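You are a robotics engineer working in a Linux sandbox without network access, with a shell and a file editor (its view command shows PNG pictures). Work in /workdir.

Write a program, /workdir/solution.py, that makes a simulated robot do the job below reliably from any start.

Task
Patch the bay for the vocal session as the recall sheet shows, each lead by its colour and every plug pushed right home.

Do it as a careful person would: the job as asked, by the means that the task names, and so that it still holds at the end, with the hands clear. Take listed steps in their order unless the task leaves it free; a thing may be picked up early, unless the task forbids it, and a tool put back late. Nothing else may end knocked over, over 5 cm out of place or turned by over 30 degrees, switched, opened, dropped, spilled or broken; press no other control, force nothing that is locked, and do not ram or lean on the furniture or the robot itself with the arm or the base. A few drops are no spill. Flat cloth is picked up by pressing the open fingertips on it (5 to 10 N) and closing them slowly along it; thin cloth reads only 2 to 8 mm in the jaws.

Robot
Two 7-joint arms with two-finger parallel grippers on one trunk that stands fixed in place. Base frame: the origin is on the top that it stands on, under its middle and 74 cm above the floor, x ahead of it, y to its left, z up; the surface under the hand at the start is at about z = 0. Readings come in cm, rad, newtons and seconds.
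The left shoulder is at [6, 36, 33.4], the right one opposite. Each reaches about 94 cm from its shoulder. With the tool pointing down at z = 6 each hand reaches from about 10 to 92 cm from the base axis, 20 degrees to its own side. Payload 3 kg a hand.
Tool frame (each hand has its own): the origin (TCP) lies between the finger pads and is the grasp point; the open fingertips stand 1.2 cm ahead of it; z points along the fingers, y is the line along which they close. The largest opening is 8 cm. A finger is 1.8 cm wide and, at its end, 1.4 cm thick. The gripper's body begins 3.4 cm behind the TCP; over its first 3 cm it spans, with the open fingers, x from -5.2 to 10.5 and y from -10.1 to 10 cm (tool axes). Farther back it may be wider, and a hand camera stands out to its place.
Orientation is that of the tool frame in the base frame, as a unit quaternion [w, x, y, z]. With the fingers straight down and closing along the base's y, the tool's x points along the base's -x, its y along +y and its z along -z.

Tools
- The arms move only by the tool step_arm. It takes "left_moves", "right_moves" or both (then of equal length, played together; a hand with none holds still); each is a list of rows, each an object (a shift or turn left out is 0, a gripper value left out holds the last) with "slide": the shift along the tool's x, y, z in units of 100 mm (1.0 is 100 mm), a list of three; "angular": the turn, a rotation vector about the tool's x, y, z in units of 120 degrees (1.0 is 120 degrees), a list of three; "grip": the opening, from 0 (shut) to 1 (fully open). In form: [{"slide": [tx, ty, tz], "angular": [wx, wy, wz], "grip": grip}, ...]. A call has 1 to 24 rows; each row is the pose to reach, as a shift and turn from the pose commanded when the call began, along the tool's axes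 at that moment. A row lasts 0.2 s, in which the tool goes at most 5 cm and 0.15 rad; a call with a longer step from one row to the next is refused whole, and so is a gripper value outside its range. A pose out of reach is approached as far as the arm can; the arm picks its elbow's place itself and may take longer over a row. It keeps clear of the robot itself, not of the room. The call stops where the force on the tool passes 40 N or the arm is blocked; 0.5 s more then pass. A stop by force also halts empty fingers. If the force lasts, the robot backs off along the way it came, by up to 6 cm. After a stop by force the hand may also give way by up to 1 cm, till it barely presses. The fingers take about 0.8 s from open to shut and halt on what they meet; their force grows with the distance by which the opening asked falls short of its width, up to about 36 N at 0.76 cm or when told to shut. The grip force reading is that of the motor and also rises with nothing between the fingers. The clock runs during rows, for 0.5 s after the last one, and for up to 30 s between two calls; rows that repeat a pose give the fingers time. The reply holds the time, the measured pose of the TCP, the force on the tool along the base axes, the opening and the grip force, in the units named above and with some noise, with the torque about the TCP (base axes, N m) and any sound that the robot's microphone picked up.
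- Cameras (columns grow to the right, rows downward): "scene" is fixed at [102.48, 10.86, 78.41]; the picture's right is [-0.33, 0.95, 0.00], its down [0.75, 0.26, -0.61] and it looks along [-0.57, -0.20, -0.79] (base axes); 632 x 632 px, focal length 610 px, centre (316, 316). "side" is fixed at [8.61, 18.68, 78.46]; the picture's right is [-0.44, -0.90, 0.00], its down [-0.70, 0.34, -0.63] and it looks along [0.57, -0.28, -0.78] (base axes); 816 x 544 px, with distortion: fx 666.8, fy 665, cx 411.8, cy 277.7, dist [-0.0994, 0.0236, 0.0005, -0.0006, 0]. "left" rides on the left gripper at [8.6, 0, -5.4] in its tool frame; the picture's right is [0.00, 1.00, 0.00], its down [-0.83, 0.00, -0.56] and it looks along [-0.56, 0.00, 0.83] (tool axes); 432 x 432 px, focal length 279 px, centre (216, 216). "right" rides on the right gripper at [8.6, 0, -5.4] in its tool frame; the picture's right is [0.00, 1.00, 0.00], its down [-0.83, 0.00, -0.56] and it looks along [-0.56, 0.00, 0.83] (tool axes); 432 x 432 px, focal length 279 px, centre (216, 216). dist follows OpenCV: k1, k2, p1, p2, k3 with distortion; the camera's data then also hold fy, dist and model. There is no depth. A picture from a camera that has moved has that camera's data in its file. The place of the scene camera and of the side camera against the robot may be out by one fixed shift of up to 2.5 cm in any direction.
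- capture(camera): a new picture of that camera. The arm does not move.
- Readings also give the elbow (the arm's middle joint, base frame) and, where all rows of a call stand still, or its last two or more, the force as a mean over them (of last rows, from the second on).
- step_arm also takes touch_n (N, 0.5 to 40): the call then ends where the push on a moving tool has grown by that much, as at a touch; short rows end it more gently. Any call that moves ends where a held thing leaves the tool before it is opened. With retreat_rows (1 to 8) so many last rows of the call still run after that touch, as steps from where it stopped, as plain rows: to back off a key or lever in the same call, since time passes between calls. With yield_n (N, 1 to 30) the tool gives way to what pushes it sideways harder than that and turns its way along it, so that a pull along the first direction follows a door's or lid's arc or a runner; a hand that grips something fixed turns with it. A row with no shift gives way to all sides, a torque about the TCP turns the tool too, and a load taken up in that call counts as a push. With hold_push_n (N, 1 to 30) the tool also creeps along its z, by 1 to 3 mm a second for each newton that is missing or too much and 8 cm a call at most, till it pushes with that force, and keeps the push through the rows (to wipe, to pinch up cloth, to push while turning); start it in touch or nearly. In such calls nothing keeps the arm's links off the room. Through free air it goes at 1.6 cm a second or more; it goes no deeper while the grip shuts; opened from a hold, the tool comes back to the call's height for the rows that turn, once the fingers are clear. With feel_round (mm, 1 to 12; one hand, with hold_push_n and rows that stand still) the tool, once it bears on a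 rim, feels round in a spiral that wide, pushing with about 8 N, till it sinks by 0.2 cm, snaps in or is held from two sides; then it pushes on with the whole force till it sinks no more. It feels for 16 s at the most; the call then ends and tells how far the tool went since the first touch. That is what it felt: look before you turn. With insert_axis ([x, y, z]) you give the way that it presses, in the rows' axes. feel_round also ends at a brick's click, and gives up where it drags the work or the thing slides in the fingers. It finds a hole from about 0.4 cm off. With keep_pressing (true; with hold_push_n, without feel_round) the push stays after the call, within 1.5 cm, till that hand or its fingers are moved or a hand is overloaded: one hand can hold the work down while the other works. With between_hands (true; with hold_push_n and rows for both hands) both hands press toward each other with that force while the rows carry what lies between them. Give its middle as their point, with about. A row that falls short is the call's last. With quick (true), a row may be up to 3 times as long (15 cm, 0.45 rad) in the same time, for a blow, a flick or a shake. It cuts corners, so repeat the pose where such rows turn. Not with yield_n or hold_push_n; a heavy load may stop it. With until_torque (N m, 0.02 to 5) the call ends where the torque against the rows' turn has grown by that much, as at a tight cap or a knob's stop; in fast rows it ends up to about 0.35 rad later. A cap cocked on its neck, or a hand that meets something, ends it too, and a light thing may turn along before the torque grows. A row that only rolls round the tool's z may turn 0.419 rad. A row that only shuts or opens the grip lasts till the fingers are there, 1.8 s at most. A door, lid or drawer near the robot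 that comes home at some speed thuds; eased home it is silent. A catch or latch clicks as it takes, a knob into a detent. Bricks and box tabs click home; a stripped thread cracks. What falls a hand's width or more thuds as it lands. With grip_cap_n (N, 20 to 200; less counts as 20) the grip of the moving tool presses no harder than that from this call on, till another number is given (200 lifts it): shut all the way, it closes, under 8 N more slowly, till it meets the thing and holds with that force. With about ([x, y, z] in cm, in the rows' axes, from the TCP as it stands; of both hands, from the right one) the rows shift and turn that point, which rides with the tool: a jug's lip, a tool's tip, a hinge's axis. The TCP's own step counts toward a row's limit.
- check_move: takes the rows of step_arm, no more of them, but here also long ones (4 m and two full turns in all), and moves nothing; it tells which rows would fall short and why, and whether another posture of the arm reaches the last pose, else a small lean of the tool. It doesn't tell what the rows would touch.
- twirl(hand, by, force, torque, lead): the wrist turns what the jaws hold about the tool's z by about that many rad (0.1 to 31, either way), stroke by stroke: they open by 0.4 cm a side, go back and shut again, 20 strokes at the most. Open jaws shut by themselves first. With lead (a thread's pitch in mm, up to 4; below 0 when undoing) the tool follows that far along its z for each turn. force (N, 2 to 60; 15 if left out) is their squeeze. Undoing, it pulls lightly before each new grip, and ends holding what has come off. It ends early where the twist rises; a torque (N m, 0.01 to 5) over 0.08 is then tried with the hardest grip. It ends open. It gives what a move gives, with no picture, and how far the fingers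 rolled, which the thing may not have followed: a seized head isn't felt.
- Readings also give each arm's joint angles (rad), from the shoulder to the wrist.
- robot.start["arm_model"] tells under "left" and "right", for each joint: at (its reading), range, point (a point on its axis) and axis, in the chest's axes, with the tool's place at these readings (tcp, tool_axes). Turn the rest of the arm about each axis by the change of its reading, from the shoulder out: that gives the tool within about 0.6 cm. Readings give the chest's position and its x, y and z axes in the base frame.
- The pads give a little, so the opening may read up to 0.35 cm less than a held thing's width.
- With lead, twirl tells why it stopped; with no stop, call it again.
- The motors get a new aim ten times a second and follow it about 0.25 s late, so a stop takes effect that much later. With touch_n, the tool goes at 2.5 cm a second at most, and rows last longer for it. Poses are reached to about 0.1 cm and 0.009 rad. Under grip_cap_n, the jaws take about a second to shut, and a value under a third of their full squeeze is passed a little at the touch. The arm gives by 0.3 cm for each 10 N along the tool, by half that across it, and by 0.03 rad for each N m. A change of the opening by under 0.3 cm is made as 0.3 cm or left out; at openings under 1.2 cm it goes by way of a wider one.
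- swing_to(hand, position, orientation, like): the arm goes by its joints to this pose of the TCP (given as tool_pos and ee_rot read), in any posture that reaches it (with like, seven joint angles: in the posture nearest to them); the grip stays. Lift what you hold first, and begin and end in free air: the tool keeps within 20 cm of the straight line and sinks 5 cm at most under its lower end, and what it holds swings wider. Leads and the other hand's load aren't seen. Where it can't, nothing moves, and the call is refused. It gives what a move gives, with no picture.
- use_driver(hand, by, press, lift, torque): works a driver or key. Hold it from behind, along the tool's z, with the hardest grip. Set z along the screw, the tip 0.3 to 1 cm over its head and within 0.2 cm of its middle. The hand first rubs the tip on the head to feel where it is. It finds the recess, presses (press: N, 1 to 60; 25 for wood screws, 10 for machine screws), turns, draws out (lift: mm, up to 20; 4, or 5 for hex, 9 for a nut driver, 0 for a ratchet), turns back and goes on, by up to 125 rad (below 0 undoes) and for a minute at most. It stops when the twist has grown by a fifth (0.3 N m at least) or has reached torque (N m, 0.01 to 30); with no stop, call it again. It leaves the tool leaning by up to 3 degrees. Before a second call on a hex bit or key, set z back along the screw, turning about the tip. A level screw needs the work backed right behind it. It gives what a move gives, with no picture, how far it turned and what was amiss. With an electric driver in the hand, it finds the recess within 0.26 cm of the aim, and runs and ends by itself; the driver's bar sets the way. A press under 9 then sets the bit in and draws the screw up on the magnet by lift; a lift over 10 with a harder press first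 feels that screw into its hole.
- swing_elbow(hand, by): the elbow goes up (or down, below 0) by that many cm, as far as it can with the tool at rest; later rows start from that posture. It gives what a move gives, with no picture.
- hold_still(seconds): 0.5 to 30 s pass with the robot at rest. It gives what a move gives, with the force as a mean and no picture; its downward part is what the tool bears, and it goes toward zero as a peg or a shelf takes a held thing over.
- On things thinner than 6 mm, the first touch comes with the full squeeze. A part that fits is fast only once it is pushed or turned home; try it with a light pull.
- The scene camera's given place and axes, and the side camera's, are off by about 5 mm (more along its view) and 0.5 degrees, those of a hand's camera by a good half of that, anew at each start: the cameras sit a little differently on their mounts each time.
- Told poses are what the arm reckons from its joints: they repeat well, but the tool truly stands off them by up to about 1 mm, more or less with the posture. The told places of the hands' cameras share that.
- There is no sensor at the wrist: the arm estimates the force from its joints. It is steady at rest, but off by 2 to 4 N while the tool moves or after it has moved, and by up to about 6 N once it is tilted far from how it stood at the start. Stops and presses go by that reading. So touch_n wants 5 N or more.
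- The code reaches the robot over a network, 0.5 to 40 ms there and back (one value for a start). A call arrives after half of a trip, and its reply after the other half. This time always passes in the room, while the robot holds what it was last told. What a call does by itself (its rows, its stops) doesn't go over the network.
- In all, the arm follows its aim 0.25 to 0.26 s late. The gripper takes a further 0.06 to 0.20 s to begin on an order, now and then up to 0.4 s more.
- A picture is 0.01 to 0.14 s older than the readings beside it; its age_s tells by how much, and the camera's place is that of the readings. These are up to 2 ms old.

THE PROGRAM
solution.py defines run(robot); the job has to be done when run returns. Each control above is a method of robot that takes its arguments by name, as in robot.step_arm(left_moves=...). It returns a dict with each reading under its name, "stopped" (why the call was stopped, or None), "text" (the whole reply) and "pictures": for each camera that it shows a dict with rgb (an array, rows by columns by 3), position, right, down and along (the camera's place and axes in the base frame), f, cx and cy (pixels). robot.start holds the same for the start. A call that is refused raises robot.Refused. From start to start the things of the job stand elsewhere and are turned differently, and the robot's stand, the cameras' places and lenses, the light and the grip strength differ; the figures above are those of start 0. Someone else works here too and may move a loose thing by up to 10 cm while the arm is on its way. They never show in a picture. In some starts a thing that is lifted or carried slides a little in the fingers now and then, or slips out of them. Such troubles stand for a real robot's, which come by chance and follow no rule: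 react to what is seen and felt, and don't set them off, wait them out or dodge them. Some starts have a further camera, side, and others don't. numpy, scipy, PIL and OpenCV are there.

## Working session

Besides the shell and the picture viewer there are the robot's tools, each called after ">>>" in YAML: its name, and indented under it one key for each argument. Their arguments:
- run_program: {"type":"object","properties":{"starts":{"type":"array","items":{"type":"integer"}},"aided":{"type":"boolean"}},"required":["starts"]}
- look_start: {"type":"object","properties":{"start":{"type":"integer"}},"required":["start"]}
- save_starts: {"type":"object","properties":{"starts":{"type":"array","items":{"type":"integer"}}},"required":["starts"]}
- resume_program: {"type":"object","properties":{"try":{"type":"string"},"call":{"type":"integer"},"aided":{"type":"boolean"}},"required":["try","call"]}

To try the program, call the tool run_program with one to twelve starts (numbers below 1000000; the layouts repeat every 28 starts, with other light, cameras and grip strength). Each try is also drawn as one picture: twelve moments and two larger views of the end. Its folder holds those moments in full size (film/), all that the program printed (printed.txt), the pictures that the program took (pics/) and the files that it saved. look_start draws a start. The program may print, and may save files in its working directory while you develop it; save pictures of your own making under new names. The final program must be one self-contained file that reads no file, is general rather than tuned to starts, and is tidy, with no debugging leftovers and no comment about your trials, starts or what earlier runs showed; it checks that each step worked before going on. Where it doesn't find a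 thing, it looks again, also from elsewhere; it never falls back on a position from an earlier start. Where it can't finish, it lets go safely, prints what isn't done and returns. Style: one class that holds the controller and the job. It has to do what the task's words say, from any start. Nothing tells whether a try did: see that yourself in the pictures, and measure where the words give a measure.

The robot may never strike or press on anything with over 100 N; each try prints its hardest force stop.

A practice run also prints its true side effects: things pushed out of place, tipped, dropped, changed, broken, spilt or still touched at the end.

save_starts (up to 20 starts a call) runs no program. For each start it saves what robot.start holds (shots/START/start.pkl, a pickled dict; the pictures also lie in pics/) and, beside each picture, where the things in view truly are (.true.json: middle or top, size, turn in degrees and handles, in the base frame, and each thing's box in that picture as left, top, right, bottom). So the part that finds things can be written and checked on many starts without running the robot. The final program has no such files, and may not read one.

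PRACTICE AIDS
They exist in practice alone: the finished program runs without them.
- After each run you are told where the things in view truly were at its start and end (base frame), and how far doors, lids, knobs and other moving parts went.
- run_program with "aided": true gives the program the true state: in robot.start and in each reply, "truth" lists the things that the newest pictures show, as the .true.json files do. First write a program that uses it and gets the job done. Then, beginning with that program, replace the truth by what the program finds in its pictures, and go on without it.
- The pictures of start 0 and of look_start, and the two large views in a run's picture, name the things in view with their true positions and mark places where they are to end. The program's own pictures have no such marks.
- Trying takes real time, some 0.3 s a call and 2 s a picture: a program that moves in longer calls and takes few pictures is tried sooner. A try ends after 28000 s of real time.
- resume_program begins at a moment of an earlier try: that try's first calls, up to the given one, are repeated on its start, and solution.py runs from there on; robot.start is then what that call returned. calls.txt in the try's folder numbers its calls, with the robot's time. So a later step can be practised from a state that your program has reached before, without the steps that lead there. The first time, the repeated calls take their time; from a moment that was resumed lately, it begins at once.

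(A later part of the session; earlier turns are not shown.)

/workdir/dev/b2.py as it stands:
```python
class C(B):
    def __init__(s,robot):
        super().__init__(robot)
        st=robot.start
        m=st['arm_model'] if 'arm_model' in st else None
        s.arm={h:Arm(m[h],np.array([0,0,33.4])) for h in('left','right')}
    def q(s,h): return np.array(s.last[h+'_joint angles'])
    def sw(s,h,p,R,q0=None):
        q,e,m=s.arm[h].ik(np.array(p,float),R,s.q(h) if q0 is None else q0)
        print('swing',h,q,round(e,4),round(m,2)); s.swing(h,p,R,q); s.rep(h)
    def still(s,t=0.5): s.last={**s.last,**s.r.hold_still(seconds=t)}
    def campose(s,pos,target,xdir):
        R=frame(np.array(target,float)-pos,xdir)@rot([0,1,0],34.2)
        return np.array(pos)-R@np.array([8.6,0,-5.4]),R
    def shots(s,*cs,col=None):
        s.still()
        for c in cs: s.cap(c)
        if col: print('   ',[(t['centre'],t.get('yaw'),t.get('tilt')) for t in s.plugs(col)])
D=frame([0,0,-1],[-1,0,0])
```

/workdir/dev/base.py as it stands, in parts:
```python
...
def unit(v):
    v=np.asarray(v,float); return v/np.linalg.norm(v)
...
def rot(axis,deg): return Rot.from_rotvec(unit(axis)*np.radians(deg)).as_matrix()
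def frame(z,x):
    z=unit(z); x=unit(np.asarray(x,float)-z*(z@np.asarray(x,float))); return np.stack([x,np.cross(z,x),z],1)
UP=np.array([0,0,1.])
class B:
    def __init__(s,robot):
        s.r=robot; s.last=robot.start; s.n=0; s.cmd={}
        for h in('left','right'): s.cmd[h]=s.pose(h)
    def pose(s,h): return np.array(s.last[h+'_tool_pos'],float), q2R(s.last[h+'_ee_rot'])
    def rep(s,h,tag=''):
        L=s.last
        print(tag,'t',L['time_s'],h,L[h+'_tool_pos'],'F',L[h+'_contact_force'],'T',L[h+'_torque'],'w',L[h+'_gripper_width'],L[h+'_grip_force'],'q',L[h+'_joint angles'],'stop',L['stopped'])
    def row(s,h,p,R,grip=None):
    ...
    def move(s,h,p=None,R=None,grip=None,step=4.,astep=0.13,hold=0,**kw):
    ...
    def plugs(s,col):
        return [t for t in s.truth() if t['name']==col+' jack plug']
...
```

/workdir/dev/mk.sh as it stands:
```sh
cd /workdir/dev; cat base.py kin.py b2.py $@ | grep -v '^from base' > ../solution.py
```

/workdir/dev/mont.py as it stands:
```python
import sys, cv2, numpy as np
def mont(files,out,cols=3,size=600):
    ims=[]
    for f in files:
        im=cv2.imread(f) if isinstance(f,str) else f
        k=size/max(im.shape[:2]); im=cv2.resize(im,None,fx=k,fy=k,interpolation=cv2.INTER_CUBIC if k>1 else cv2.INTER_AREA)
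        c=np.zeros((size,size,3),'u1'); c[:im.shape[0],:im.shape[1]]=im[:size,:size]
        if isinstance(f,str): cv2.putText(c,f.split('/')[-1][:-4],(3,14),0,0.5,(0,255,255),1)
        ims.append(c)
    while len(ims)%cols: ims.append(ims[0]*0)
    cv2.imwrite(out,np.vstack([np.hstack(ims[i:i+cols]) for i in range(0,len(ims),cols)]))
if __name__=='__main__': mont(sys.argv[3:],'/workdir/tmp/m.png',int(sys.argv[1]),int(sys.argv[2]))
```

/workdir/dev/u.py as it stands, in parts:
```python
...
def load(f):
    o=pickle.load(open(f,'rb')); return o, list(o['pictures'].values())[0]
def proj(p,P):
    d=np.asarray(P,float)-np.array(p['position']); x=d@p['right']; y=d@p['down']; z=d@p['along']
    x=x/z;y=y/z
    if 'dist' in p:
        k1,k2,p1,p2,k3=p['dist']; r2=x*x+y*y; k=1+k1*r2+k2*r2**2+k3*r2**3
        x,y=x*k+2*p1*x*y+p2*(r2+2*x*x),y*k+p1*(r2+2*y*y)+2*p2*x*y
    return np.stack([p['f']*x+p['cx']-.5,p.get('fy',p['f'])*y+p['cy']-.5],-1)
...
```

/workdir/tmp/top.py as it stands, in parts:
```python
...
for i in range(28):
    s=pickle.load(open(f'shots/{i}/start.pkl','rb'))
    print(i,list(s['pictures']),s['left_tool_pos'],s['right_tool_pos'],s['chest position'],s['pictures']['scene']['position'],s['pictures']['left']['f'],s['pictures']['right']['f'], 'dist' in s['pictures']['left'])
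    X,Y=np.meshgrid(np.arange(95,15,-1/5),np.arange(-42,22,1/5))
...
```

```bash
cd /workdir/dev; cat > t3.py <<'E'
from u import *
import collections
D=collections.defaultdict(list); T=[]
for f in sorted(glob.glob('../shots/*/start.pkl')):
    s=pickle.load(open(f,'rb'))
    for c,p in s['pictures'].items():
        th=json.load(open(f.replace('start.pkl',f'pics/000_{c}.true.json')))['things']
        im=p['rgb'].astype(float)
        bs=[t for t in th if 'box' in t and 'plug' in t['name']]
        if len(bs)<2: continue
        px=np.vstack([im[max(0,t['box'][1]-10):t['box'][3]+10,max(0,t['box'][0]-10):t['box'][2]+10].reshape(-1,3) for t in bs])
        g=np.median(px/px.mean(1,keepdims=True).clip(1),0); lum=np.median(px.mean(1)); T.append([*g,lum])
        for t in bs:
            x0,y0,x1,y1=t['box']; q=im[y0:y1,x0:x1].reshape(-1,3)/g
            if len(q)<200: continue
            ch=q.max(1)-q.min(1); q=q[ch>=np.percentile(ch,85)]
            m=np.median(q,0); h=cv2.cvtColor(m[None,None].astype('f4'),cv2.COLOR_RGB2HSV)[0,0]
            if h[1]>.3: D[t['name']].append([(h[0]+40)%360-40,h[1],h[2]/lum,*(m/lum)])
print(np.percentile(T,[0,10,50,90,100],0))
for k,v in D.items(): print(k,len(v)); print(np.percentile(v,[2,50,98],0))
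E
python3 t3.py; cat > e5.py <<'E'
def sock(i,j): return np.array([62.9-3.1*i,-23.15+4.2*j,5.0])
HUE=dict(red=0,orange=23,yellow=48,green=135,purple=270)
def proj(p,P):
    d=np.asarray(P,float)-np.array(p['position']); x=d@p['right']; y=d@p['down']; z=d@p['along']
    return np.stack([p['f']*x/z+p['cx']-.5,p['f']*y/z+p['cy']-.5],-1)
def run(robot):
    b=C(robot); t=time.time()
    V={66.03:0,64.62:1,49.65:2,54.36:3}[robot.start['left_tool_pos'][0]]
    b.move('right',[30,-40,40],D)
    OBS=b.campose([30,-27,30],[55,-16,10],[-1,0,0])
    b.sw('right',*OBS); qo=b.q('right')
    def push(h,z):
        for k in range(4):
            p=b.cmd[h][0].copy(); p[2]=z-0.7
            b.move(h,p,step=0.3,hold=2); b.rep(h)
            if b.pose(h)[0][2]<z+0.15: break
            z-=0.15
    def first(col,k,i):
        b.shots('scene')
        pl=sorted(b.plugs(col),key=lambda t:t['centre'][0])[k]
        Y=rot(UP,pl['yaw']-180); d=Y@[0,-1,0]
        R=Y@frame([0,-1,-1],UP); P=np.array(pl['centre'])-1.3*d; P[2]=1.6
        b.sw('left',P+[0,6,10],R,[0.43, 0.81, 0.27, 1.83, 1.48, 0.44, 0.78])
        b.move('left',P+[0,0,2],grip=2.6)
        b.move('left',P,touch_n=8); b.rep('left')
        b.move('left',grip=0)
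        b.move('left',[np.clip(P[0],40,65),-4,11.5])
        R=frame([0,-1,-1],-UP)
        b.move('left',R=b.cmd['left'][1]@rot(UP,170),astep=.4)
        S=sock(i,1); T=S+[0,0.9,4.9]
        b.move('left',T+[0,12,1.],R)
        b.move('left',T+[0,0,1.],step=2)
        push('left',6.7)
        b.move('left',grip=2.0)
        b.move('left',b.cmd['left'][0]+[0,12,6]); b.shots('right',col=col)
    def second(col,i):
        h='left' if V==0 else 'right'; o='right' if V==0 else 'left'
        pl=min(b.plugs(col),key=lambda t:t['centre'][2]); c=np.array(pl['centre'])
        az=np.radians(np.arange(0,360,10)); tl=np.radians(pl['tilt'])
        U=np.stack([np.sin(tl)*np.cos(az),np.sin(tl)*np.sin(az),0*az+np.cos(tl)],1); sc=0
        for dx in(-8,8):
            b.move('left',*b.campose(c+[dx*.8-4,15,8],c+[0,0,3],-UP)); b.shots('left'); p=b.last['pictures']['left']
            hsv=cv2.cvtColor(p['rgb'].astype('f4'),cv2.COLOR_RGB2HSV)
            m=cv2.GaussianBlur(((abs((hsv[...,0]-HUE[col]+180)%360-180)<(12 if HUE[col]<60 else 30))&(hsv[...,1]>.4)).astype('f4'),(0,0),3)
            s2=0
            for off in np.arange(-8,9,2):
                s2=np.maximum(s2,cv2.remap(m,(proj(p,c+U[:,None]*np.arange(0,6,.3)[None,:,None])+[off,0]).astype('f4'),None,1).sum(1))
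            sc=sc+s2
        u=U[np.argmax(sc)]; print('axis',u)
        if V:
            b.move('left',*b.campose([45,14,22],[55,-20,12],-UP))
        lean=[25,10,30,10][V]
        z=rot([1,0,0],-lean)@-UP
        y=unit(np.array([1,0,0])-u*u[0]); z=unit(z-y*(y@z))
        R=frame(z,np.cross(y,z)*(1 if V!=2 else -1))
        G=c+2.0*u
        if V:
            q0=b.arm[h].at.copy(); q0[6]=1.5 if V!=2 else -1
            b.sw(h,[G[0],-6,32],R,q0)
        b.move(h,G+[0,9,4],R,grip=3.)
        b.move(h,G+[0,3,0.5],R)
        b.move(h,G,step=1,touch_n=10); b.rep(h); b.shots(h,o,col=col)
        b.move(h,grip=0); b.rep(h)
        R=frame(rot([1,0,0],-lean)@-UP,[0,1 if V!=2 else -1,0])
        P=G+[0,3,7]; tl=[]
        for a in(-25,25):
            b.move(h,P,rot([1,0,0],a*.5)@R); b.shots(h,col=col); pl=max(b.plugs(col),key=lambda t:t['centre'][2]); tl.append(pl['tilt'])
        a=min(np.arange(-45,45,.5),key=lambda a:(abs(a+12.5)-tl[0])**2+(abs(a-12.5)-tl[1])**2); print('pitch',a,tl)
        R=rot([1,0,0],a)@R
        S=sock(i,0)
        b.move(h,[(P[0]+S[0])/2,-15,24],R)
        for yaw in[[],[90,90],[-90,-90],[90]][V]:
            R=rot(UP,yaw)@R; b.move(h,R=R)
        b.move(h,S+[0,0,19]); b.shots(h,o,col=col); b.rep(h)
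        b.move(h,S+[0,0,6.7],touch_n=12); b.rep(h); b.shots(h,o,'scene',col=col)
        pl=max(b.plugs(col),key=lambda t:t['centre'][2]); off=np.array(pl['centre'])-b.cmd[h][0]
        b.move(h,S+[0,0,3.8]-off)
        push(h,5.4-off[2]); b.shots(h,o,'side',col=col)
        b.move(h,grip=2.0)
        b.move(h,S+[0,0,24],step=1.5); b.rep(h)
        if V: b.sw(h,*OBS,qo)
        else: b.move(h,[55,5,28])
        b.shots('right','side',col=col)
    for col,k,i,j in(('green',1,3,0),('red',0,0,1),('orange',1,2,2),('purple',0,1,3)):
        print('=====',col,b.n)
        first(col,k,i); second(col,j)
    print(time.time()-t)
E
sh mk.sh e5.py
```

```text
[[  0.88   0.99   0.84  74.  ]
 [  0.99   1.01   0.91  95.07]
 [  1.03   1.02   0.95 109.  ]
 [  1.07   1.03   1.   136.13]
 [  1.12   1.04   1.09 161.33]]
green jack plug 224
[[131.11   0.48   1.     0.44   1.     0.58]
 [132.79   0.54   1.12   0.5    1.12   0.63]
 [134.62   0.61   1.24   0.63   1.24   0.74]]
red jack plug 134
[[0.1  0.59 1.19 1.19 0.41 0.38]
 [2.6  0.69 1.46 1.46 0.5  0.45]
 [3.71 0.74 1.62 1.62 0.63 0.59]]
yellow jack plug 247
[[44.96  0.63  1.49  1.49  1.32  0.35]
 [46.82  0.73  1.81  1.81  1.52  0.47]
 [51.26  0.8   1.98  1.98  1.68  0.68]]
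purple jack plug 122
[[268.56   0.45   1.07   0.81   0.52   1.07]
 [270.17   0.53   1.27   0.94   0.6    1.27]
 [282.98   0.57   1.43   1.08   0.74   1.43]]
orange jack plug 183
[[21.55  0.68  1.47  1.47  0.77  0.28]
 [23.86  0.76  1.76  1.76  0.95  0.42]
 [27.44  0.83  1.95  1.95  1.04  0.55]]
```

>>> run_program:
  starts: [0,28,56,84]
  aided: true

```text
start 0: the program ran to its end; ended at 279 s after 235 calls; force stops 6, the hardest at 44 N; side effects: none; picture: runs/008_start0/film.png
truly, at the start (base frame, cm): green jack lead middle [55.4, 0.6, 0.4]; green jack plug middle [57.2, -9.2, 0.7], turned 179.0 degrees; green jack plug middle [53.2, -9.2, 0.7], turned 179.0 degrees; red jack lead middle [37.6, 5.6, 0.4]; red jack plug middle [39.9, -4.1, 0.7], turned -178.0 degrees; red jack plug middle [36.0, -4.2, 0.7], turned -178.0 degrees; yellow jack lead middle [76.4, -1.5, 0.4]; yellow jack plug middle [76.5, -11.5, 0.7], turned 169.0 degrees; yellow jack plug middle [72.6, -10.7, 0.7], turned 169.0 degrees; purple jack lead middle [33.9, -4.1, 0.3]; purple jack plug middle [35.4, -14.2, 0.7], turned 163.0 degrees; purple jack plug middle [31.6, -13.0, 0.7], turned 163.0 degrees; orange jack lead middle [46.0, 1.2, 0.4]; orange jack plug middle [49.0, -8.3, 0.7], turned -174.0 degrees; orange jack plug middle [45.0, -8.8, 0.7], turned -174.0 degrees; white jack lead middle [62.8, 7.4, 0.4]
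truly, at the end (base frame, cm): green jack lead middle [56.9, -25.2, 7.7]; green jack plug middle [53.6, -18.9, 5.4], turned 0.0 degrees; green jack plug middle [51.7, -27.4, 0.7], turned -85.0 degrees; red jack lead middle [55.5, -11.9, 0.6]; red jack plug middle [65.3, -12.6, 0.7], turned 96.0 degrees; red jack plug middle [65.2, -10.6, 0.8], turned 86.0 degrees; yellow jack lead middle [76.4, -1.5, 0.4]; yellow jack plug middle [76.5, -11.5, 0.7], turned 169.0 degrees; yellow jack plug middle [72.6, -10.7, 0.7], turned 169.0 degrees; purple jack lead middle [34.0, -7.8, 0.4]; purple jack plug middle [34.1, -17.4, 0.7], turned 153.0 degrees; purple jack plug middle [32.7, -17.0, 0.7], turned 166.0 degrees; orange jack lead middle [54.4, -25.2, 11.9]; orange jack plug middle [56.6, -18.9, 5.6], turned 10.0 degrees; orange jack plug middle [60.7, -24.0, 7.4], turned -31.0 degrees; white jack lead middle [61.6, 5.9, 0.4]
 0.569, 0.281, 1.59, 0.836, 0.559, -1.424] stop None
    [([56.7, -18.9, 5.6], -1.0, 1), ([57.1, -21.1, 7.6], -37.0, 42)]
===== purple 54
swing left [0.47 0.27 0.47 2.45 1.69 0.49 0.63] 0.0 0.59
 t 216.1 left [32.12, -6.72, 11.54] F [0.2, -0.7, 2.0] T [0.31, 0.19, 0.07] w 1.96 0.1 q [0.496, 0.269, 0.447, 2.445, 1.693, 0.494, 0.637] stop None
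 t 218.3 left [32.17, -12.63, 2.88] F [-0.3, -1.0, 3.2] T [0.18, -0.06, 0.11] w 2.56 0.2 q [0.595, 0.623, 0.424, 2.175, 1.854, 0.386, 0.417] stop stopped in row 1 (left hand): the force on the tool changed by as much as was asked; the commanded pose now lies on the row's line, as far along as the tool got
 t 230.2 left [59.8, -18.13, 6.48] F [-3.0, 1.7, 10.4] T [0.15, 0.37, 0.23] w 0.0 28.1 q [0.524, 0.929, 0.288, 1.517, 1.103, 0.424, -1.897] stop None
    [([34.4, -14.2, 0.7], 157.0, 90), ([31.8, -13.9, 0.7], 165.0, 90)]
axis [0.34 0.94 0.  ]
 t 244.8 left [35.45, -10.73, 1.88] F [2.4, 2.2, 5.3] T [0.18, 0.26, -0.07] w 2.99 0.0 q [1.618, 0.71, -0.614, 2.145, 1.52, 0.667, -2.128] stop stopped in row 3 (left hand): the force on the tool changed by as much as was asked; the commanded pose now lies on the row's line, as far along as the tool got
    [([34.5, -17.0, 0.7], 156.0, 90), ([32.2, -16.8, 0.7], 167.0, 90)]
 t 247.0 left [35.32, -10.8, 1.93] F [-0.7, 1.7, 7.7] T [0.06, 0.21, 0.03] w 0.0 28.1 q [1.62, 0.709, -0.614, 2.145, 1.522, 0.665, -2.126] stop None
    [([34.1, -17.4, 0.7], 153.0, 90), ([32.7, -17.0, 0.7], 166.0, 90)]
    [([34.1, -17.4, 0.7], 153.0, 90), ([32.7, -17.0, 0.7], 166.0, 90)]
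pitch -45.0 [90, 90]
    [([34.1, -17.4, 0.7], 153.0, 90), ([32.7, -17.0, 0.7], 166.0, 90)]
 t 256.8 left [53.42, -23.06, 23.81] F [0.3, -1.6, 2.0] T [0.26, 0.08, 0.15] w 0.0 28.1 q [1.281, 0.651, -0.597, 1.754, 2.047, 0.986, -2.182] stop None
 t 262.3 left [53.49, -23.06, 11.58] F [-0.3, -3.1, 1.3] T [0.42, -0.09, 0.38] w 0.0 27.4 q [1.22, 0.888, -0.538, 1.679, 2.217, 1.066, -2.332] stop None
    [([34.1, -17.4, 0.7], 153.0, 90), ([32.7, -17.0, 0.7], 166.0, 90)]
fell short
 t 270.0 left [70.4, -27.91, 15.79] F [1.1, -2.0, 1.4] T [0.35, 0.12, 0.12] w 0.0 27.8 q [0.86, 1.555, -0.862, 0.431, 2.232, 0.984, -1.667] stop None
    [([34.1, -17.4, 0.7], 153.0, 90), ([32.7, -17.0, 0.7], 166.0, 90)]
 t 275.5 left [53.57, -23.09, 28.96] F [0.1, -1.8, 1.7] T [0.5, 0.03, 0.07] w 2.0 0.2 q [1.34, 0.581, -0.665, 1.756, 1.986, 0.962, -2.096] stop None
    [([34.1, -17.4, 0.7], 153.0, 90), ([32.7, -17.0, 0.7], 166.0, 90)]
386.03640365600586

start 28: the program crashed; ended at 35 s after 25 calls; force stops 0; side effects: none; picture: runs/008_start28/film.png
truly, at the start (base frame, cm): green jack lead middle [55.4, 0.6, 0.4]; green jack plug middle [57.2, -9.2, 0.7], turned 179.0 degrees; green jack plug middle [53.2, -9.2, 0.7], turned 179.0 degrees; red jack lead middle [37.6, 5.6, 0.4]; red jack plug middle [39.9, -4.1, 0.7], turned -178.0 degrees; red jack plug middle [36.0, -4.2, 0.7], turned -178.0 degrees; yellow jack lead middle [76.4, -1.5, 0.4]; yellow jack plug middle [76.5, -11.5, 0.7], turned 169.0 degrees; yellow jack plug middle [72.6, -10.7, 0.7], turned 169.0 degrees; purple jack lead middle [33.9, -4.1, 0.3]; purple jack plug middle [35.4, -14.2, 0.7], turned 163.0 degrees; purple jack plug middle [31.6, -13.0, 0.7], turned 163.0 degrees; orange jack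 lead middle [46.0, 1.2, 0.4]; orange jack plug middle [49.0, -8.3, 0.7], turned -174.0 degrees; orange jack plug middle [45.0, -8.8, 0.7], turned -174.0 degrees; white jack lead middle [62.8, 7.4, 0.4]
truly, at the end (base frame, cm): green jack lead middle [57.8, -18.2, 13.5]; green jack plug middle [53.6, -18.9, 5.4], turned 3.0 degrees; green jack plug middle [58.6, -14.1, 3.2], turned 7.0 degrees; red jack lead middle [37.6, 5.6, 0.4]; red jack plug middle [39.9, -4.1, 0.7], turned -178.0 degrees; red jack plug middle [36.0, -4.2, 0.7], turned -178.0 degrees; yellow jack lead middle [76.4, -1.5, 0.4]; yellow jack plug middle [76.5, -11.5, 0.7], turned 169.0 degrees; yellow jack plug middle [72.6, -10.7, 0.7], turned 169.0 degrees; purple jack lead middle [33.9, -4.1, 0.3]; purple jack plug middle [35.4, -14.2, 0.7], turned 163.0 degrees; purple jack plug middle [31.6, -13.0, 0.7], turned 163.0 degrees; orange jack lead middle [46.0, 1.2, 0.4]; orange jack plug middle [49.0, -8.3, 0.7], turned -174.0 degrees; orange jack plug middle [45.0, -8.8, 0.7], turned -174.0 degrees; white jack lead middle [62.7, 7.4, 0.4]
swing right [-0.17 -0.71  0.37  2.93  1.02  0.83 -0.49] 0.0 0.11
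 t 4.6 right [39.65, -25.43, 27.15] F [-2.5, -0.7, 0.0] T [0.0, -0.27, -0.18] w 8.02 0.1 q [-0.206, -0.719, 0.405, 2.922, 1.038, 0.846, -0.496] stop None
===== green 0
swing left [0.4  0.53 0.16 2.01 1.32 0.61 0.95] 0.0 1.03
 t 8.2 left [57.17, -1.87, 11.58] F [-2.7, 1.3, 1.4] T [0.06, -0.31, 0.37] w 8.02 0.0 q [0.375, 0.532, 0.187, 2.009, 1.314, 0.599, 0.941] stop None
 t 10.7 left [57.26, -7.95, 1.6] F [-2.6, 0.8, 1.5] T [0.09, -0.2, 0.52] w 2.62 0.1 q [0.438, 0.841, 0.237, 1.772, 1.396, 0.485, 0.85] stop None
 t 21.9 left [53.61, -17.99, 6.49] F [-4.6, 5.1, 11.9] T [-0.13, -0.18, 0.36] w 1.25 28.4 q [0.431, 0.86, 0.473, 1.712, 1.187, 0.267, -2.021] stop None
    [([53.6, -18.9, 5.4], 3.0, 1), ([58.6, -14.1, 3.2], 7.0, 20)]
axis [ 0.12 -0.32  0.94]
swing right [ 1.58  0.86 -1.44  1.63  0.69  1.55  1.59] 0.0 0.48
Traceback (most recent call last):
  File "solution.py", line 182, in run
    first(col,k,i); second(col,j)
                    ~~~~~~^^^^^^^
  File "solution.py", line 155, in second
    b.sw(h,[G[0],-6,32],R,q0)
    ~~~~^^^^^^^^^^^^^^^^^^^^^
  File "solution.py", line 87, in sw
    print('swing',h,q,round(e,4),round(m,2)); s.swing(h,p,R,q); s.rep(h)
                                              ~~~~~~~^^^^^^^^^
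  File "solution.py", line 42, in swing
    s.last=s.r.swing_to(hand=h,position=[float(x) for x in p],orientation=R2q(R),**kw)
           ~~~~~~~~~~~~^^^^^^^^^^^^^^^^^^^^^^^^^^^^^^^^^^^^^^^^^^^^^^^^^^^^^^^^^^^^^^^
Refused: it found no way there; nothing moved

start 56: the program crashed; ended at 34 s after 25 calls; force stops 0; side effects: none; picture: runs/008_start56/film.png
truly, at the start (base frame, cm): green jack lead middle [55.4, 0.6, 0.4]; green jack plug middle [57.2, -9.2, 0.7], turned 179.0 degrees; green jack plug middle [53.2, -9.2, 0.7], turned 179.0 degrees; red jack lead middle [37.6, 5.6, 0.4]; red jack plug middle [39.9, -4.1, 0.7], turned -178.0 degrees; red jack plug middle [36.0, -4.2, 0.7], turned -178.0 degrees; yellow jack lead middle [76.4, -1.5, 0.4]; yellow jack plug middle [76.5, -11.5, 0.7], turned 169.0 degrees; yellow jack plug middle [72.6, -10.7, 0.7], turned 169.0 degrees; purple jack lead middle [33.9, -4.1, 0.3]; purple jack plug middle [35.4, -14.2, 0.7], turned 163.0 degrees; purple jack plug middle [31.6, -13.0, 0.7], turned 163.0 degrees; orange jack lead middle [46.0, 1.2, 0.4]; orange jack plug middle [49.0, -8.3, 0.7], turned -174.0 degrees; orange jack plug middle [45.0, -8.8, 0.7], turned -174.0 degrees; white jack lead middle [62.8, 7.4, 0.4]
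truly, at the end (base frame, cm): green jack lead middle [57.7, -18.2, 13.5]; green jack plug middle [53.6, -18.9, 5.4], turned 2.0 degrees; green jack plug middle [58.4, -14.1, 3.2], turned 5.0 degrees; red jack lead middle [37.6, 5.6, 0.4]; red jack plug middle [39.9, -4.1, 0.7], turned -178.0 degrees; red jack plug middle [36.0, -4.2, 0.7], turned -178.0 degrees; yellow jack lead middle [76.4, -1.5, 0.4]; yellow jack plug middle [76.5, -11.5, 0.7], turned 169.0 degrees; yellow jack plug middle [72.6, -10.7, 0.7], turned 169.0 degrees; purple jack lead middle [33.9, -4.1, 0.3]; purple jack plug middle [35.4, -14.2, 0.7], turned 163.0 degrees; purple jack plug middle [31.6, -13.0, 0.7], turned 163.0 degrees; orange jack lead middle [46.0, 1.2, 0.4]; orange jack plug middle [49.0, -8.3, 0.7], turned -174.0 degrees; orange jack plug middle [45.0, -8.8, 0.7], turned -174.0 degrees; white jack lead middle [62.8, 7.4, 0.4]
swing right [-0.17 -0.71  0.37  2.93  1.02  0.83 -0.49] 0.0 0.11
 t 4.6 right [39.62, -25.42, 27.16] F [-0.3, 0.2, -2.7] T [0.2, -0.11, -0.04] w 8.0 0.1 q [-0.206, -0.717, 0.401, 2.922, 1.04, 0.85, -0.504] stop None
===== green 0
swing left [0.4  0.53 0.16 2.01 1.32 0.61 0.95] 0.0 1.03
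 t 8.0 left [57.23, -1.91, 11.57] F [-1.2, 0.1, -0.3] T [0.03, 0.01, 0.19] w 8.0 0.1 q [0.398, 0.532, 0.162, 2.004, 1.309, 0.611, 0.951] stop None
 t 10.4 left [57.23, -7.96, 1.62] F [-0.6, -0.5, 1.3] T [0.12, -0.12, 0.34] w 2.59 0.0 q [0.452, 0.838, 0.222, 1.772, 1.407, 0.49, 0.846] stop None
 t 21.7 left [53.66, -17.96, 6.56] F [-3.6, 3.9, 11.5] T [-0.13, -0.05, 0.25] w 1.25 44.4 q [0.422, 0.862, 0.482, 1.714, 1.173, 0.265, -2.016] stop None
    [([53.6, -18.9, 5.4], 2.0, 1), ([58.4, -14.1, 3.2], 5.0, 21)]
axis [ 0.12 -0.34  0.93]
swing right [ 0.5   0.44  0.18  1.49 -0.43  1.64 -0.9 ] 0.0 1.29
Traceback (most recent call last):
  File "solution.py", line 182, in run
    first(col,k,i); second(col,j)
                    ~~~~~~^^^^^^^
  File "solution.py", line 155, in second
    b.sw(h,[G[0],-6,32],R,q0)
    ~~~~^^^^^^^^^^^^^^^^^^^^^
  File "solution.py", line 87, in sw
    print('swing',h,q,round(e,4),round(m,2)); s.swing(h,p,R,q); s.rep(h)
                                              ~~~~~~~^^^^^^^^^
  File "solution.py", line 42, in swing
    s.last=s.r.swing_to(hand=h,position=[float(x) for x in p],orientation=R2q(R),**kw)
           ~~~~~~~~~~~~^^^^^^^^^^^^^^^^^^^^^^^^^^^^^^^^^^^^^^^^^^^^^^^^^^^^^^^^^^^^^^^
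Refused: it found no way there; nothing moved

start 84: the program crashed; ended at 34 s after 25 calls; force stops 0; side effects: none; picture: runs/008_start84/film.png
truly, at the start (base frame, cm): green jack lead middle [55.4, 0.6, 0.4]; green jack plug middle [57.2, -9.2, 0.7], turned 179.0 degrees; green jack plug middle [53.2, -9.2, 0.7], turned 179.0 degrees; red jack lead middle [37.6, 5.6, 0.4]; red jack plug middle [39.9, -4.1, 0.7], turned -178.0 degrees; red jack plug middle [36.0, -4.2, 0.7], turned -178.0 degrees; yellow jack lead middle [76.4, -1.5, 0.4]; yellow jack plug middle [76.5, -11.5, 0.7], turned 169.0 degrees; yellow jack plug middle [72.6, -10.7, 0.7], turned 169.0 degrees; purple jack lead middle [33.9, -4.1, 0.3]; purple jack plug middle [35.4, -14.2, 0.7], turned 163.0 degrees; purple jack plug middle [31.6, -13.0, 0.7], turned 163.0 degrees; orange jack lead middle [46.0, 1.2, 0.4]; orange jack plug middle [49.0, -8.3, 0.7], turned -174.0 degrees; orange jack plug middle [45.0, -8.8, 0.7], turned -174.0 degrees; white jack lead middle [62.8, 7.4, 0.4]
truly, at the end (base frame, cm): green jack lead middle [57.8, -18.2, 13.5]; green jack plug middle [53.6, -18.9, 5.4], turned -6.0 degrees; green jack plug middle [58.6, -14.2, 3.2], turned 3.0 degrees; red jack lead middle [37.6, 5.6, 0.4]; red jack plug middle [39.9, -4.1, 0.7], turned -178.0 degrees; red jack plug middle [36.0, -4.2, 0.7], turned -178.0 degrees; yellow jack lead middle [76.4, -1.5, 0.4]; yellow jack plug middle [76.5, -11.5, 0.7], turned 169.0 degrees; yellow jack plug middle [72.6, -10.7, 0.7], turned 169.0 degrees; purple jack lead middle [33.9, -4.1, 0.3]; purple jack plug middle [35.4, -14.2, 0.7], turned 163.0 degrees; purple jack plug middle [31.6,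 -13.0, 0.7], turned 163.0 degrees; orange jack lead middle [46.0, 1.2, 0.4]; orange jack plug middle [49.0, -8.3, 0.7], turned -174.0 degrees; orange jack plug middle [45.0, -8.8, 0.7], turned -174.0 degrees; white jack lead middle [62.7, 7.4, 0.4]
swing right [-0.17 -0.71  0.37  2.93  1.02  0.83 -0.49] 0.0 0.11
 t 4.7 right [39.57, -25.43, 27.13] F [-0.2, 0.5, 0.5] T [-0.31, 0.02, -0.08] w 7.99 0.0 q [-0.206, -0.719, 0.401, 2.923, 1.038, 0.852, -0.501] stop None
===== green 0
swing left [0.4  0.53 0.16 2.01 1.32 0.61 0.95] 0.0 1.03
 t 8.2 left [57.23, -1.95, 11.6] F [-0.2, -0.4, -0.8] T [0.16, -0.23, 0.16] w 7.99 0.1 q [0.377, 0.534, 0.187, 2.005, 1.309, 0.6, 0.948] stop None
 t 10.7 left [57.22, -7.89, 1.63] F [0.0, -0.2, 0.1] T [0.25, -0.36, 0.15] w 2.59 0.2 q [0.436, 0.84, 0.237, 1.772, 1.391, 0.487, 0.852] stop None
 t 22.3 left [53.57, -18.02, 6.59] F [-3.2, 2.7, 11.5] T [0.45, -0.08, -0.01] w 1.27 42.2 q [0.414, 0.864, 0.494, 1.717, 1.162, 0.257, -2.011] stop None
    [([53.6, -18.9, 5.4], -6.0, 1), ([58.6, -14.2, 3.2], 3.0, 20)]
axis [ 0.12 -0.32  0.94]
swing right [ 1.58  0.86 -1.44  1.63  0.69  1.55  1.59] 0.0 0.48
Traceback (most recent call last):
  File "solution.py", line 182, in run
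    first(col,k,i); second(col,j)
                    ~~~~~~^^^^^^^
  File "solution.py", line 155, in second
    b.sw(h,[G[0],-6,32],R,q0)
    ~~~~^^^^^^^^^^^^^^^^^^^^^
  File "solution.py", line 87, in sw
    print('swing',h,q,round(e,4),round(m,2)); s.swing(h,p,R,q); s.rep(h)
                                              ~~~~~~~^^^^^^^^^
  File "solution.py", line 42, in swing
    s.last=s.r.swing_to(hand=h,position=[float(x) for x in p],orientation=R2q(R),**kw)
           ~~~~~~~~~~~~^^^^^^^^^^^^^^^^^^^^^^^^^^^^^^^^^^^^^^^^^^^^^^^^^^^^^^^^^^^^^^^
Refused: it found no way there; nothing moved
```

```bash
cd /workdir; sed -e 's/ T \[[^]]*\]//; s/ q \[[^]]*\]//; s/stop None//' runs/008_start0/printed.txt | grep -v swing | sed -n 2,62p | cut -c1-140; cat > dev/v.py <<'E'
import sys
from u import *
d=sys.argv[1]; cols=int(sys.argv[2]); size=int(sys.argv[3]); ims=[]
for a in sys.argv[4:]:
    lo,hi=(a.split('-')+[a])[:2]
    for k in range(int(lo),int(hi)+1):
        for f in glob.glob(f'/workdir/runs/{d}/c{k:03d}*.pkl'):
            im=cv2.convertScaleAbs(load(f)[1]['rgb'][:,:,::-1],alpha=1.4); cv2.putText(im,f.split('/')[-1][:-4],(3,16),0,0.6,(0,255,255),1); ims.append(im)
mont(ims,'/workdir/tmp/m.png',cols,size)
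E
python3 dev/v.py 008_start0 4 400 4-5 8-17 41-42 46-47
```

```text
===== green 0
 t 7.9 left [57.23, -1.85, 11.54] F [0.4, -1.2, 0.8] w 8.0 0.1 
 t 10.3 left [57.21, -7.93, 1.62] F [0.9, -1.4, 1.3] w 2.61 0.0 
 t 22.9 left [53.59, -18.04, 6.7] F [-3.6, 2.7, 13.6] w 1.26 36.0 
    [([53.6, -18.9, 5.4], 0.0, 1), ([58.7, -14.1, 3.2], 4.0, 20)]
axis [ 0.12 -0.32  0.94]
 t 36.7 left [58.95, -14.08, 5.29] F [-0.3, 2.1, 1.3] w 2.96 0.6 stop stopped in row 4 (left hand): the force on the tool changed by as much
    [([53.6, -18.9, 5.4], 0.0, 1), ([58.7, -14.1, 3.2], 4.0, 20)]
 t 38.7 left [58.92, -14.09, 5.19] F [0.2, 0.4, 0.6] w 1.26 35.8 
    [([53.6, -18.9, 5.4], 0.0, 1), ([59.0, -12.2, 10.1], 2.0, 7)]
    [([53.6, -18.9, 5.4], 0.0, 1), ([59.0, -11.4, 10.0], 2.0, 32)]
pitch -19.5 [7, 32]
    [([53.6, -18.9, 5.4], 0.0, 1), ([62.9, -23.9, 22.0], 2.0, 0)]
 t 46.6 left [62.93, -23.13, 23.86] F [1.0, -0.9, 0.9] w 1.26 36.0 
 t 52.1 left [62.97, -23.17, 11.6] F [1.3, -1.8, 2.1] w 1.26 36.5 
    [([53.6, -18.9, 5.4], 0.0, 1), ([63.0, -23.9, 9.7], 2.0, 0)]
 t 57.6 left [62.89, -22.4, 7.55] F [-4.8, 2.3, 17.4] w 1.26 35.7 
    [([53.5, -18.9, 5.4], 0.0, 1), ([62.9, -23.1, 5.7], 3.0, 1)]
 t 63.5 left [62.95, -23.14, 28.94] F [0.5, -1.0, 0.5] w 1.95 0.2 
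    [([53.6, -18.9, 5.4], 0.0, 1), ([61.1, -28.0, 2.7], -24.0, 38)]
===== red 18
 t 71.6 left [35.97, 3.13, 11.64] F [0.8, 0.1, 0.5] w 1.95 0.1 
 t 74.3 left [35.96, -2.89, 1.83] F [1.0, -1.9, 2.6] w 2.55 0.0 stop stopped in row 1 (left hand): the force on the tool changed by as much 
 t 86.6 left [62.95, -18.06, 6.54] F [0.7, 0.4, 2.0] w 0.0 28.2 stop stopped in row 17 (left hand): the held thing left the tool; the comman
    [([64.4, -11.4, 0.7], -80.0, 90), ([63.9, -20.5, 5.7], -113.0, 90)]
axis [-0.98 -0.17  0.  ]
 t 100.8 left [62.66, -9.94, 1.88] F [0.1, 0.1, 2.2] w 3.0 0.0 stop stopped in row 3 (left hand): the force on the tool changed by as much a
    [([65.5, -14.1, 0.7], -91.0, 90), ([63.3, -22.1, 5.7], -126.0, 90)]
 t 103.0 left [62.69, -9.92, 1.76] F [0.2, 0.2, 0.3] w 0.0 28.1 
    [([65.5, -14.1, 0.7], -91.0, 90), ([63.3, -21.9, 5.7], -126.0, 90)]
    [([65.5, -14.1, 0.7], -91.0, 90), ([63.3, -21.9, 5.7], -126.0, 90)]
pitch -45.0 [90, 90]
    [([65.5, -14.1, 0.7], -91.0, 90), ([63.3, -21.9, 5.7], -126.0, 90)]
 t 114.2 left [59.73, -23.0, 23.83] F [0.4, -1.0, 2.3] w 0.0 28.0 
 t 119.7 left [59.77, -23.02, 11.58] F [1.9, -3.0, 2.3] w 0.0 27.9 
    [([65.5, -14.1, 0.7], -91.0, 90), ([63.3, -21.9, 5.7], -126.0, 90)]
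 t 125.4 left [56.36, -24.63, 12.07] F [0.1, -5.1, 28.9] w 0.0 27.5 
 t 126.5 left [56.37, -24.67, 12.02] F [-2.1, -4.8, 31.1] w 0.0 27.7 
fell short
 t 127.6 left [56.36, -24.67, 12.02] F [0.1, -5.9, 32.9] w 0.0 28.1 
 t 128.8 left [56.42, -24.77, 11.85] F [1.0, -2.8, 1.4] w 0.0 27.6 stop stopped in row 4 (left hand): the force on the tool passed its limit
    [([65.5, -14.1, 0.7], -91.0, 90), ([63.4, -21.8, 5.7], -126.0, 90)]
 t 133.9 left [59.8, -22.93, 28.94] F [0.9, -1.5, 1.9] w 2.0 0.0 
    [([65.5, -14.1, 0.7], -91.0, 90), ([63.4, -21.8, 5.7], -126.0, 90)]
===== orange 36
 t 142.9 left [48.84, -0.98, 11.58] F [0.8, -1.4, 1.5] w 2.0 0.0 
 t 145.3 left [48.87, -7.02, 1.56] F [0.8, -1.0, 1.3] w 2.6 0.1 
 t 156.9 left [56.69, -18.06, 6.89] F [-6.6, 2.7, 19.9] w 1.26 35.6 
 t 158.0 left [56.69, -18.06, 6.88] F [-7.0, 3.3, 21.9] w 1.26 36.3 
 t 159.1 left [56.69, -18.06, 6.85] F [-8.5, 4.0, 25.4] w 1.25 35.6 
 t 160.2 left [56.7, -18.06, 6.84] F [-9.7, 5.1, 27.3] w 1.26 35.9 
    [([56.7, -18.9, 5.6], -1.0, 0), ([61.8, -14.1, 3.2], 3.0, 21)]
axis [ 0.12 -0.34  0.93]
 t 173.7 left [62.11, -14.07, 5.22] F [0.7, 2.2, 1.3] w 2.97 0.4 stop stopped in row 4 (left hand): the force on the tool changed by as much
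    [([56.7, -18.9, 5.6], -1.0, 0), ([61.8, -14.1, 3.2], 3.0, 21)]
 t 175.8 left [62.08, -14.07, 5.17] F [1.0, 0.2, -0.3] w 1.25 35.9 
    [([56.7, -18.9, 5.6], -1.0, 0), ([61.9, -12.2, 10.0], 1.0, 9)]
    [([56.7, -18.9, 5.6], -1.0, 0), ([62.0, -11.4, 10.1], 1.0, 33)]
pitch -21.0 [9, 33]
    [([56.7, -18.9, 5.6], -1.0, 0), ([56.7, -24.0, 22.0], 1.0, 0)]
 t 183.9 left [56.65, -23.26, 23.89] F [0.7, -1.1, 0.2] w 1.25 35.9 
```

View /workdir/tmp/m.png

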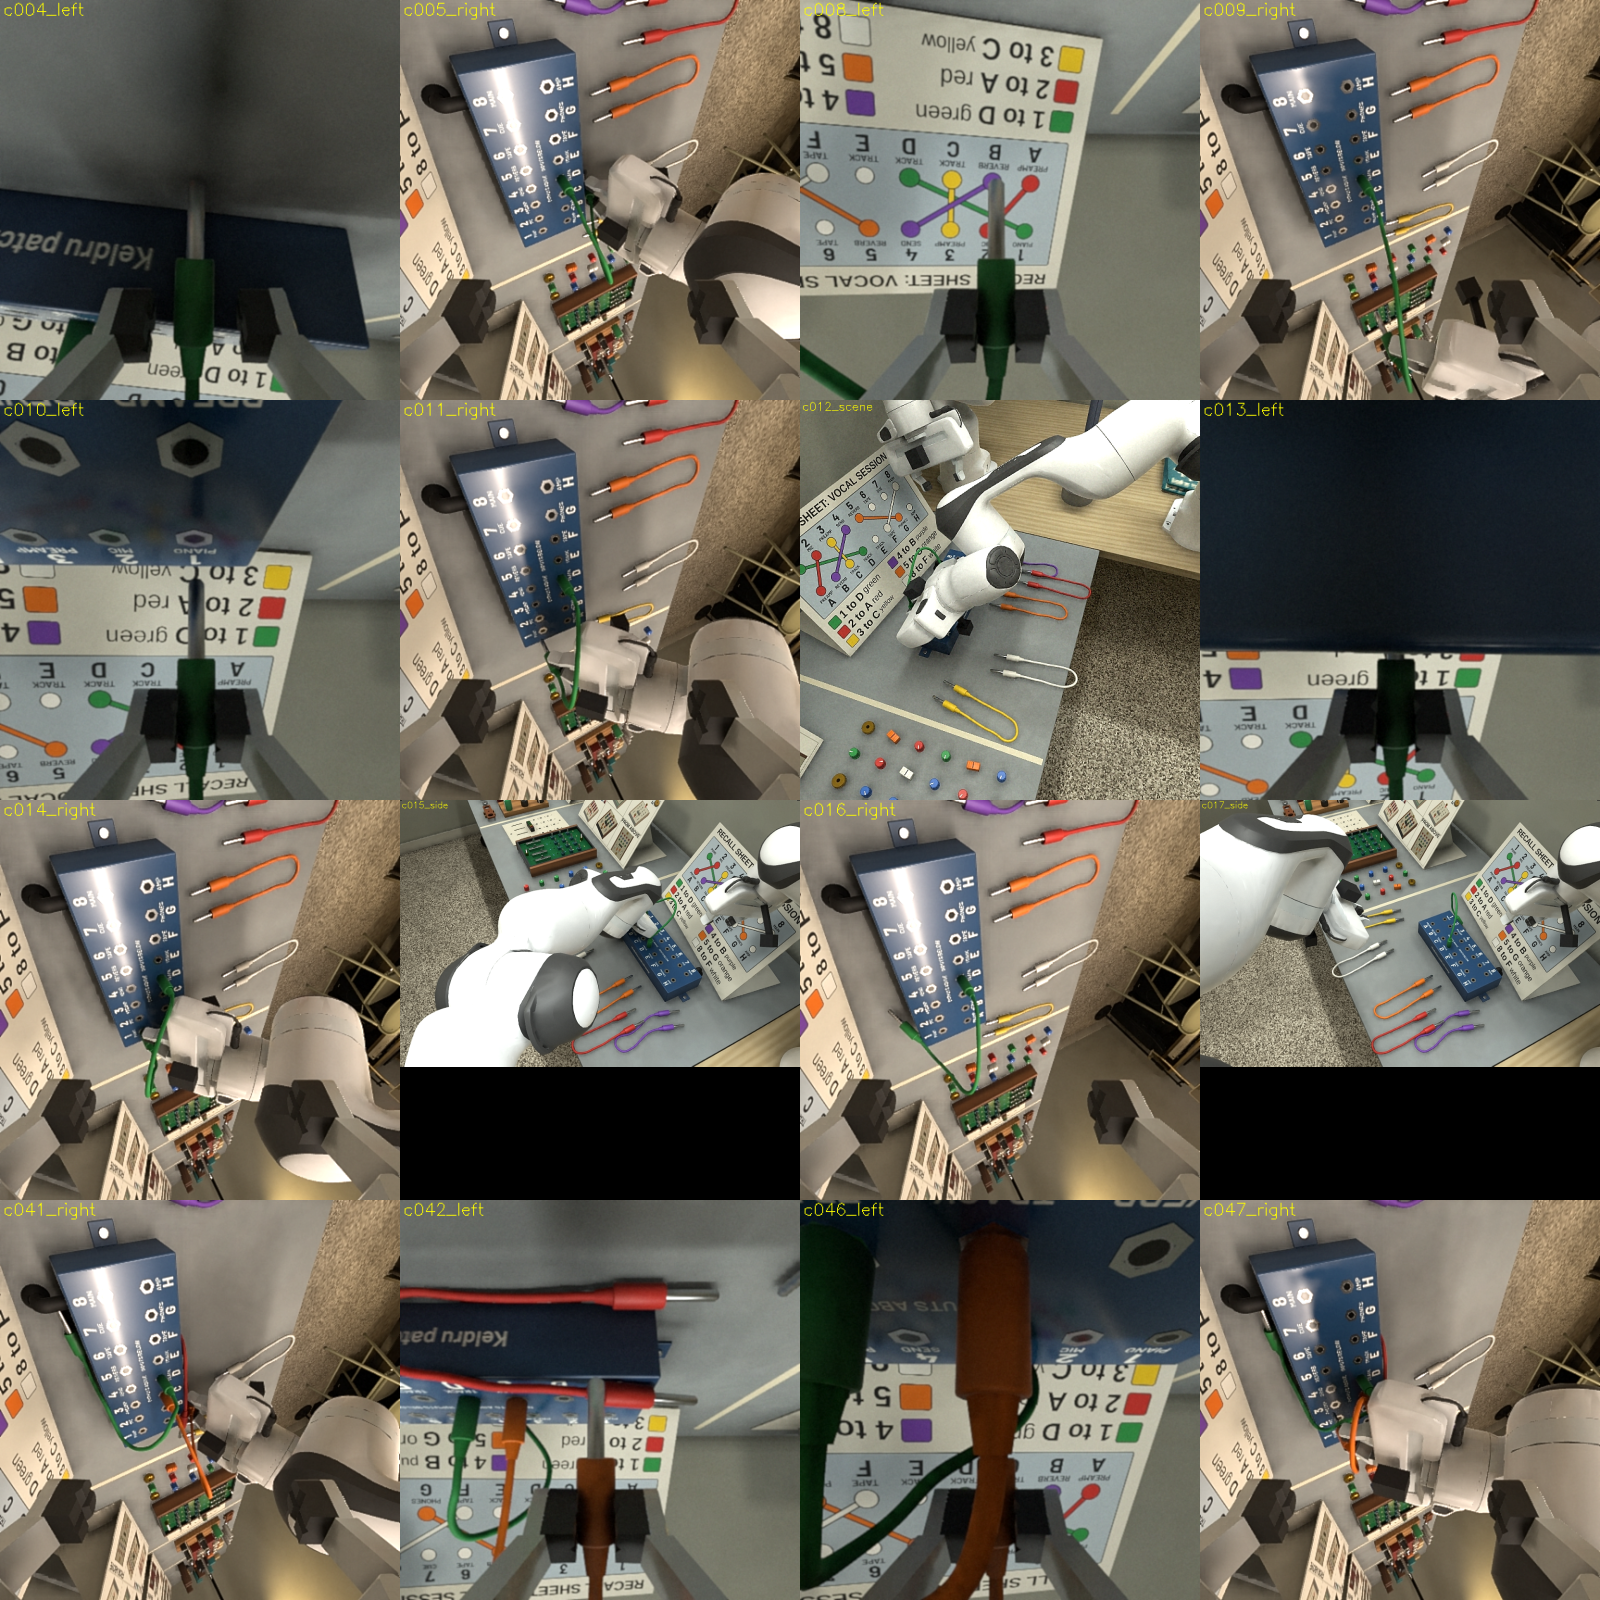

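```bash
cd /workdir; sed -n 48,62p runs/008_start0/calls.txt | tr '\n' ';'; cd dev; python3 - <<'E'
import pickle
s=pickle.load(open('../shots/0/start.pkl','rb'))
t=open('b2.py').read()
t=t.replace("m=st['arm_model'] if 'arm_model' in st else None","m=st.get('arm_model',MODEL)")
open('b2.py','w').write('MODEL='+repr(s['arm_model'])+'\nimport builtins\n_log=open("log.txt","w",buffering=1)\ndef print(*a): builtins.print(*a,file=_log)\n'+t)
t=open('base.py').read()
t=t.replace("s.r=robot; s.last=robot.start;","s.r=robot; s.last=robot.start if 'left_tool_pos' in robot.start else robot.hold_still(seconds=0.5);")
t=t.replace("'T',L[h+'_torque'],","").replace("'q',L[h+'_joint angles'],'stop',L['stopped']","(L['stopped'] or '')[27:70],[l for l in L['text'].split('\\n') if 'sound' in l or 'click' in l or 'heard' in l] or ''")
open('base.py','w').write(t)
E
cat > e6.py <<'E'
def run(robot):
    b=C(robot); h='left'; b.rep(h)
    b.move(h,grip=2.0); b.rep(h); b.shots('left',col='green'); b.still(3); b.shots('left',col='green')
    p=b.cmd[h][0]
    for dz in(1,2,4,7,11,16,21):
        b.move(h,p+[0,0,dz],step=1.5); b.rep(h); b.shots('right',col='green')
E
sh mk.sh e6.py
```

```text
48 57.6 s step_arm;49 58.6 s hold_still;50 58.6 s capture;51 58.6 s capture;52 58.6 s capture;53 60.0 s step_arm;54 63.5 s step_arm;55 65.6 s step_arm;56 66.6 s hold_still;57 66.6 s capture;58 66.6 s capture;59 67.6 s hold_still;60 67.7 s capture;61 71.6 s swing_to;62 72.7 s step_arm;
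```

>>> resume_program:
  try: "008_start0"
  call: 49
  aided: true

```text
start 0: the program ran to its end; ended at 80 s after 27 calls; force stops 0; side effects: none; picture: runs/009_start0/film.png
truly, at the start (base frame, cm): green jack lead middle [55.4, 0.6, 0.4]; green jack plug middle [57.2, -9.2, 0.7], turned 179.0 degrees; green jack plug middle [53.2, -9.2, 0.7], turned 179.0 degrees; red jack lead middle [37.6, 5.6, 0.4]; red jack plug middle [39.9, -4.1, 0.7], turned -178.0 degrees; red jack plug middle [36.0, -4.2, 0.7], turned -178.0 degrees; yellow jack lead middle [76.4, -1.5, 0.4]; yellow jack plug middle [76.5, -11.5, 0.7], turned 169.0 degrees; yellow jack plug middle [72.6, -10.7, 0.7], turned 169.0 degrees; purple jack lead middle [33.9, -4.1, 0.3]; purple jack plug middle [35.4, -14.2, 0.7], turned 163.0 degrees; purple jack plug middle [31.6, -13.0, 0.7], turned 163.0 degrees; orange jack lead middle [46.0, 1.2, 0.4]; orange jack plug middle [49.0, -8.3, 0.7], turned -174.0 degrees; orange jack plug middle [45.0, -8.8, 0.7], turned -174.0 degrees; white jack lead middle [62.8, 7.4, 0.4]
truly, at the end (base frame, cm): green jack lead middle [60.6, -17.6, 12.7]; green jack plug middle [53.6, -18.9, 5.4], turned 0.0 degrees; green jack plug middle [66.2, -20.3, 3.0], turned 24.0 degrees; red jack lead middle [37.6, 5.6, 0.4]; red jack plug middle [39.9, -4.1, 0.7], turned -178.0 degrees; red jack plug middle [36.0, -4.2, 0.7], turned -178.0 degrees; yellow jack lead middle [76.4, -1.5, 0.4]; yellow jack plug middle [76.5, -11.5, 0.7], turned 169.0 degrees; yellow jack plug middle [72.6, -10.7, 0.7], turned 169.0 degrees; purple jack lead middle [33.9, -4.1, 0.3]; purple jack plug middle [35.4, -14.2, 0.7], turned 163.0 degrees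; purple jack plug middle [31.6, -13.0, 0.7], turned 163.0 degrees; orange jack lead middle [46.0, 1.2, 0.4]; orange jack plug middle [49.0, -8.3, 0.7], turned -174.0 degrees; orange jack plug middle [45.0, -8.8, 0.7], turned -174.0 degrees; white jack lead middle [62.8, 7.4, 0.4]
```

```bash
cd /workdir; d=$(ls -t runs | head -1); echo $d; cat runs/$d/log.txt; python3 dev/v.py $d 4 400 1-8
```

```text
009_start0
 t 58.6 left [62.9, -22.41, 7.54] F [-4.5, 2.2, 17.3] w 1.26 36.0  
 t 59.9 left [62.92, -22.34, 7.6] F [0.9, -1.8, 1.7] w 1.95 0.0  
    [([53.5, -18.9, 5.4], 0.0, 1), ([62.9, -23.1, 5.7], 3.0, 1)]
    [([53.5, -18.9, 5.4], 0.0, 1), ([62.9, -23.1, 5.7], 3.0, 1)]
 t 66.2 left [62.83, -22.28, 7.64] F [2.2, -1.6, 2.7] w 1.95 0.0  
    [([53.5, -18.9, 5.4], 0.0, 1), ([62.9, -23.1, 5.7], 3.0, 1)]
 t 67.9 left [62.72, -22.44, 8.59] F [0.8, -1.7, 2.8] w 1.95 0.1  
    [([53.5, -18.9, 5.4], 0.0, 1), ([62.9, -23.1, 5.7], 3.0, 1)]
 t 69.9 left [62.73, -22.4, 10.58] F [1.2, -1.7, 1.5] w 1.95 0.1  
    [([53.5, -18.9, 5.4], 0.0, 1), ([62.9, -23.1, 5.7], 3.0, 1)]
 t 71.8 left [62.69, -22.42, 13.53] F [1.0, -0.2, 1.3] w 1.95 0.0  
    [([53.5, -18.9, 5.4], 0.0, 1), ([62.9, -23.1, 5.7], 3.0, 1)]
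 t 73.9 left [62.7, -22.43, 17.56] F [0.9, -1.1, 0.7] w 1.96 0.9  
    [([53.5, -18.9, 5.4], 0.0, 1), ([62.9, -23.1, 5.7], 3.0, 1)]
 t 76.3 left [62.56, -22.49, 22.58] F [-0.9, 0.8, -2.8] w 1.97 0.6  
    [([53.6, -18.9, 5.4], 0.0, 1), ([66.2, -27.9, 12.5], -34.0, 11)]
 t 78.6 left [62.56, -22.51, 27.61] F [1.0, 0.3, 1.9] w 1.95 0.0  
    [([53.6, -18.9, 5.4], 0.0, 1), ([66.2, -20.3, 3.0], 24.0, 40)]
```

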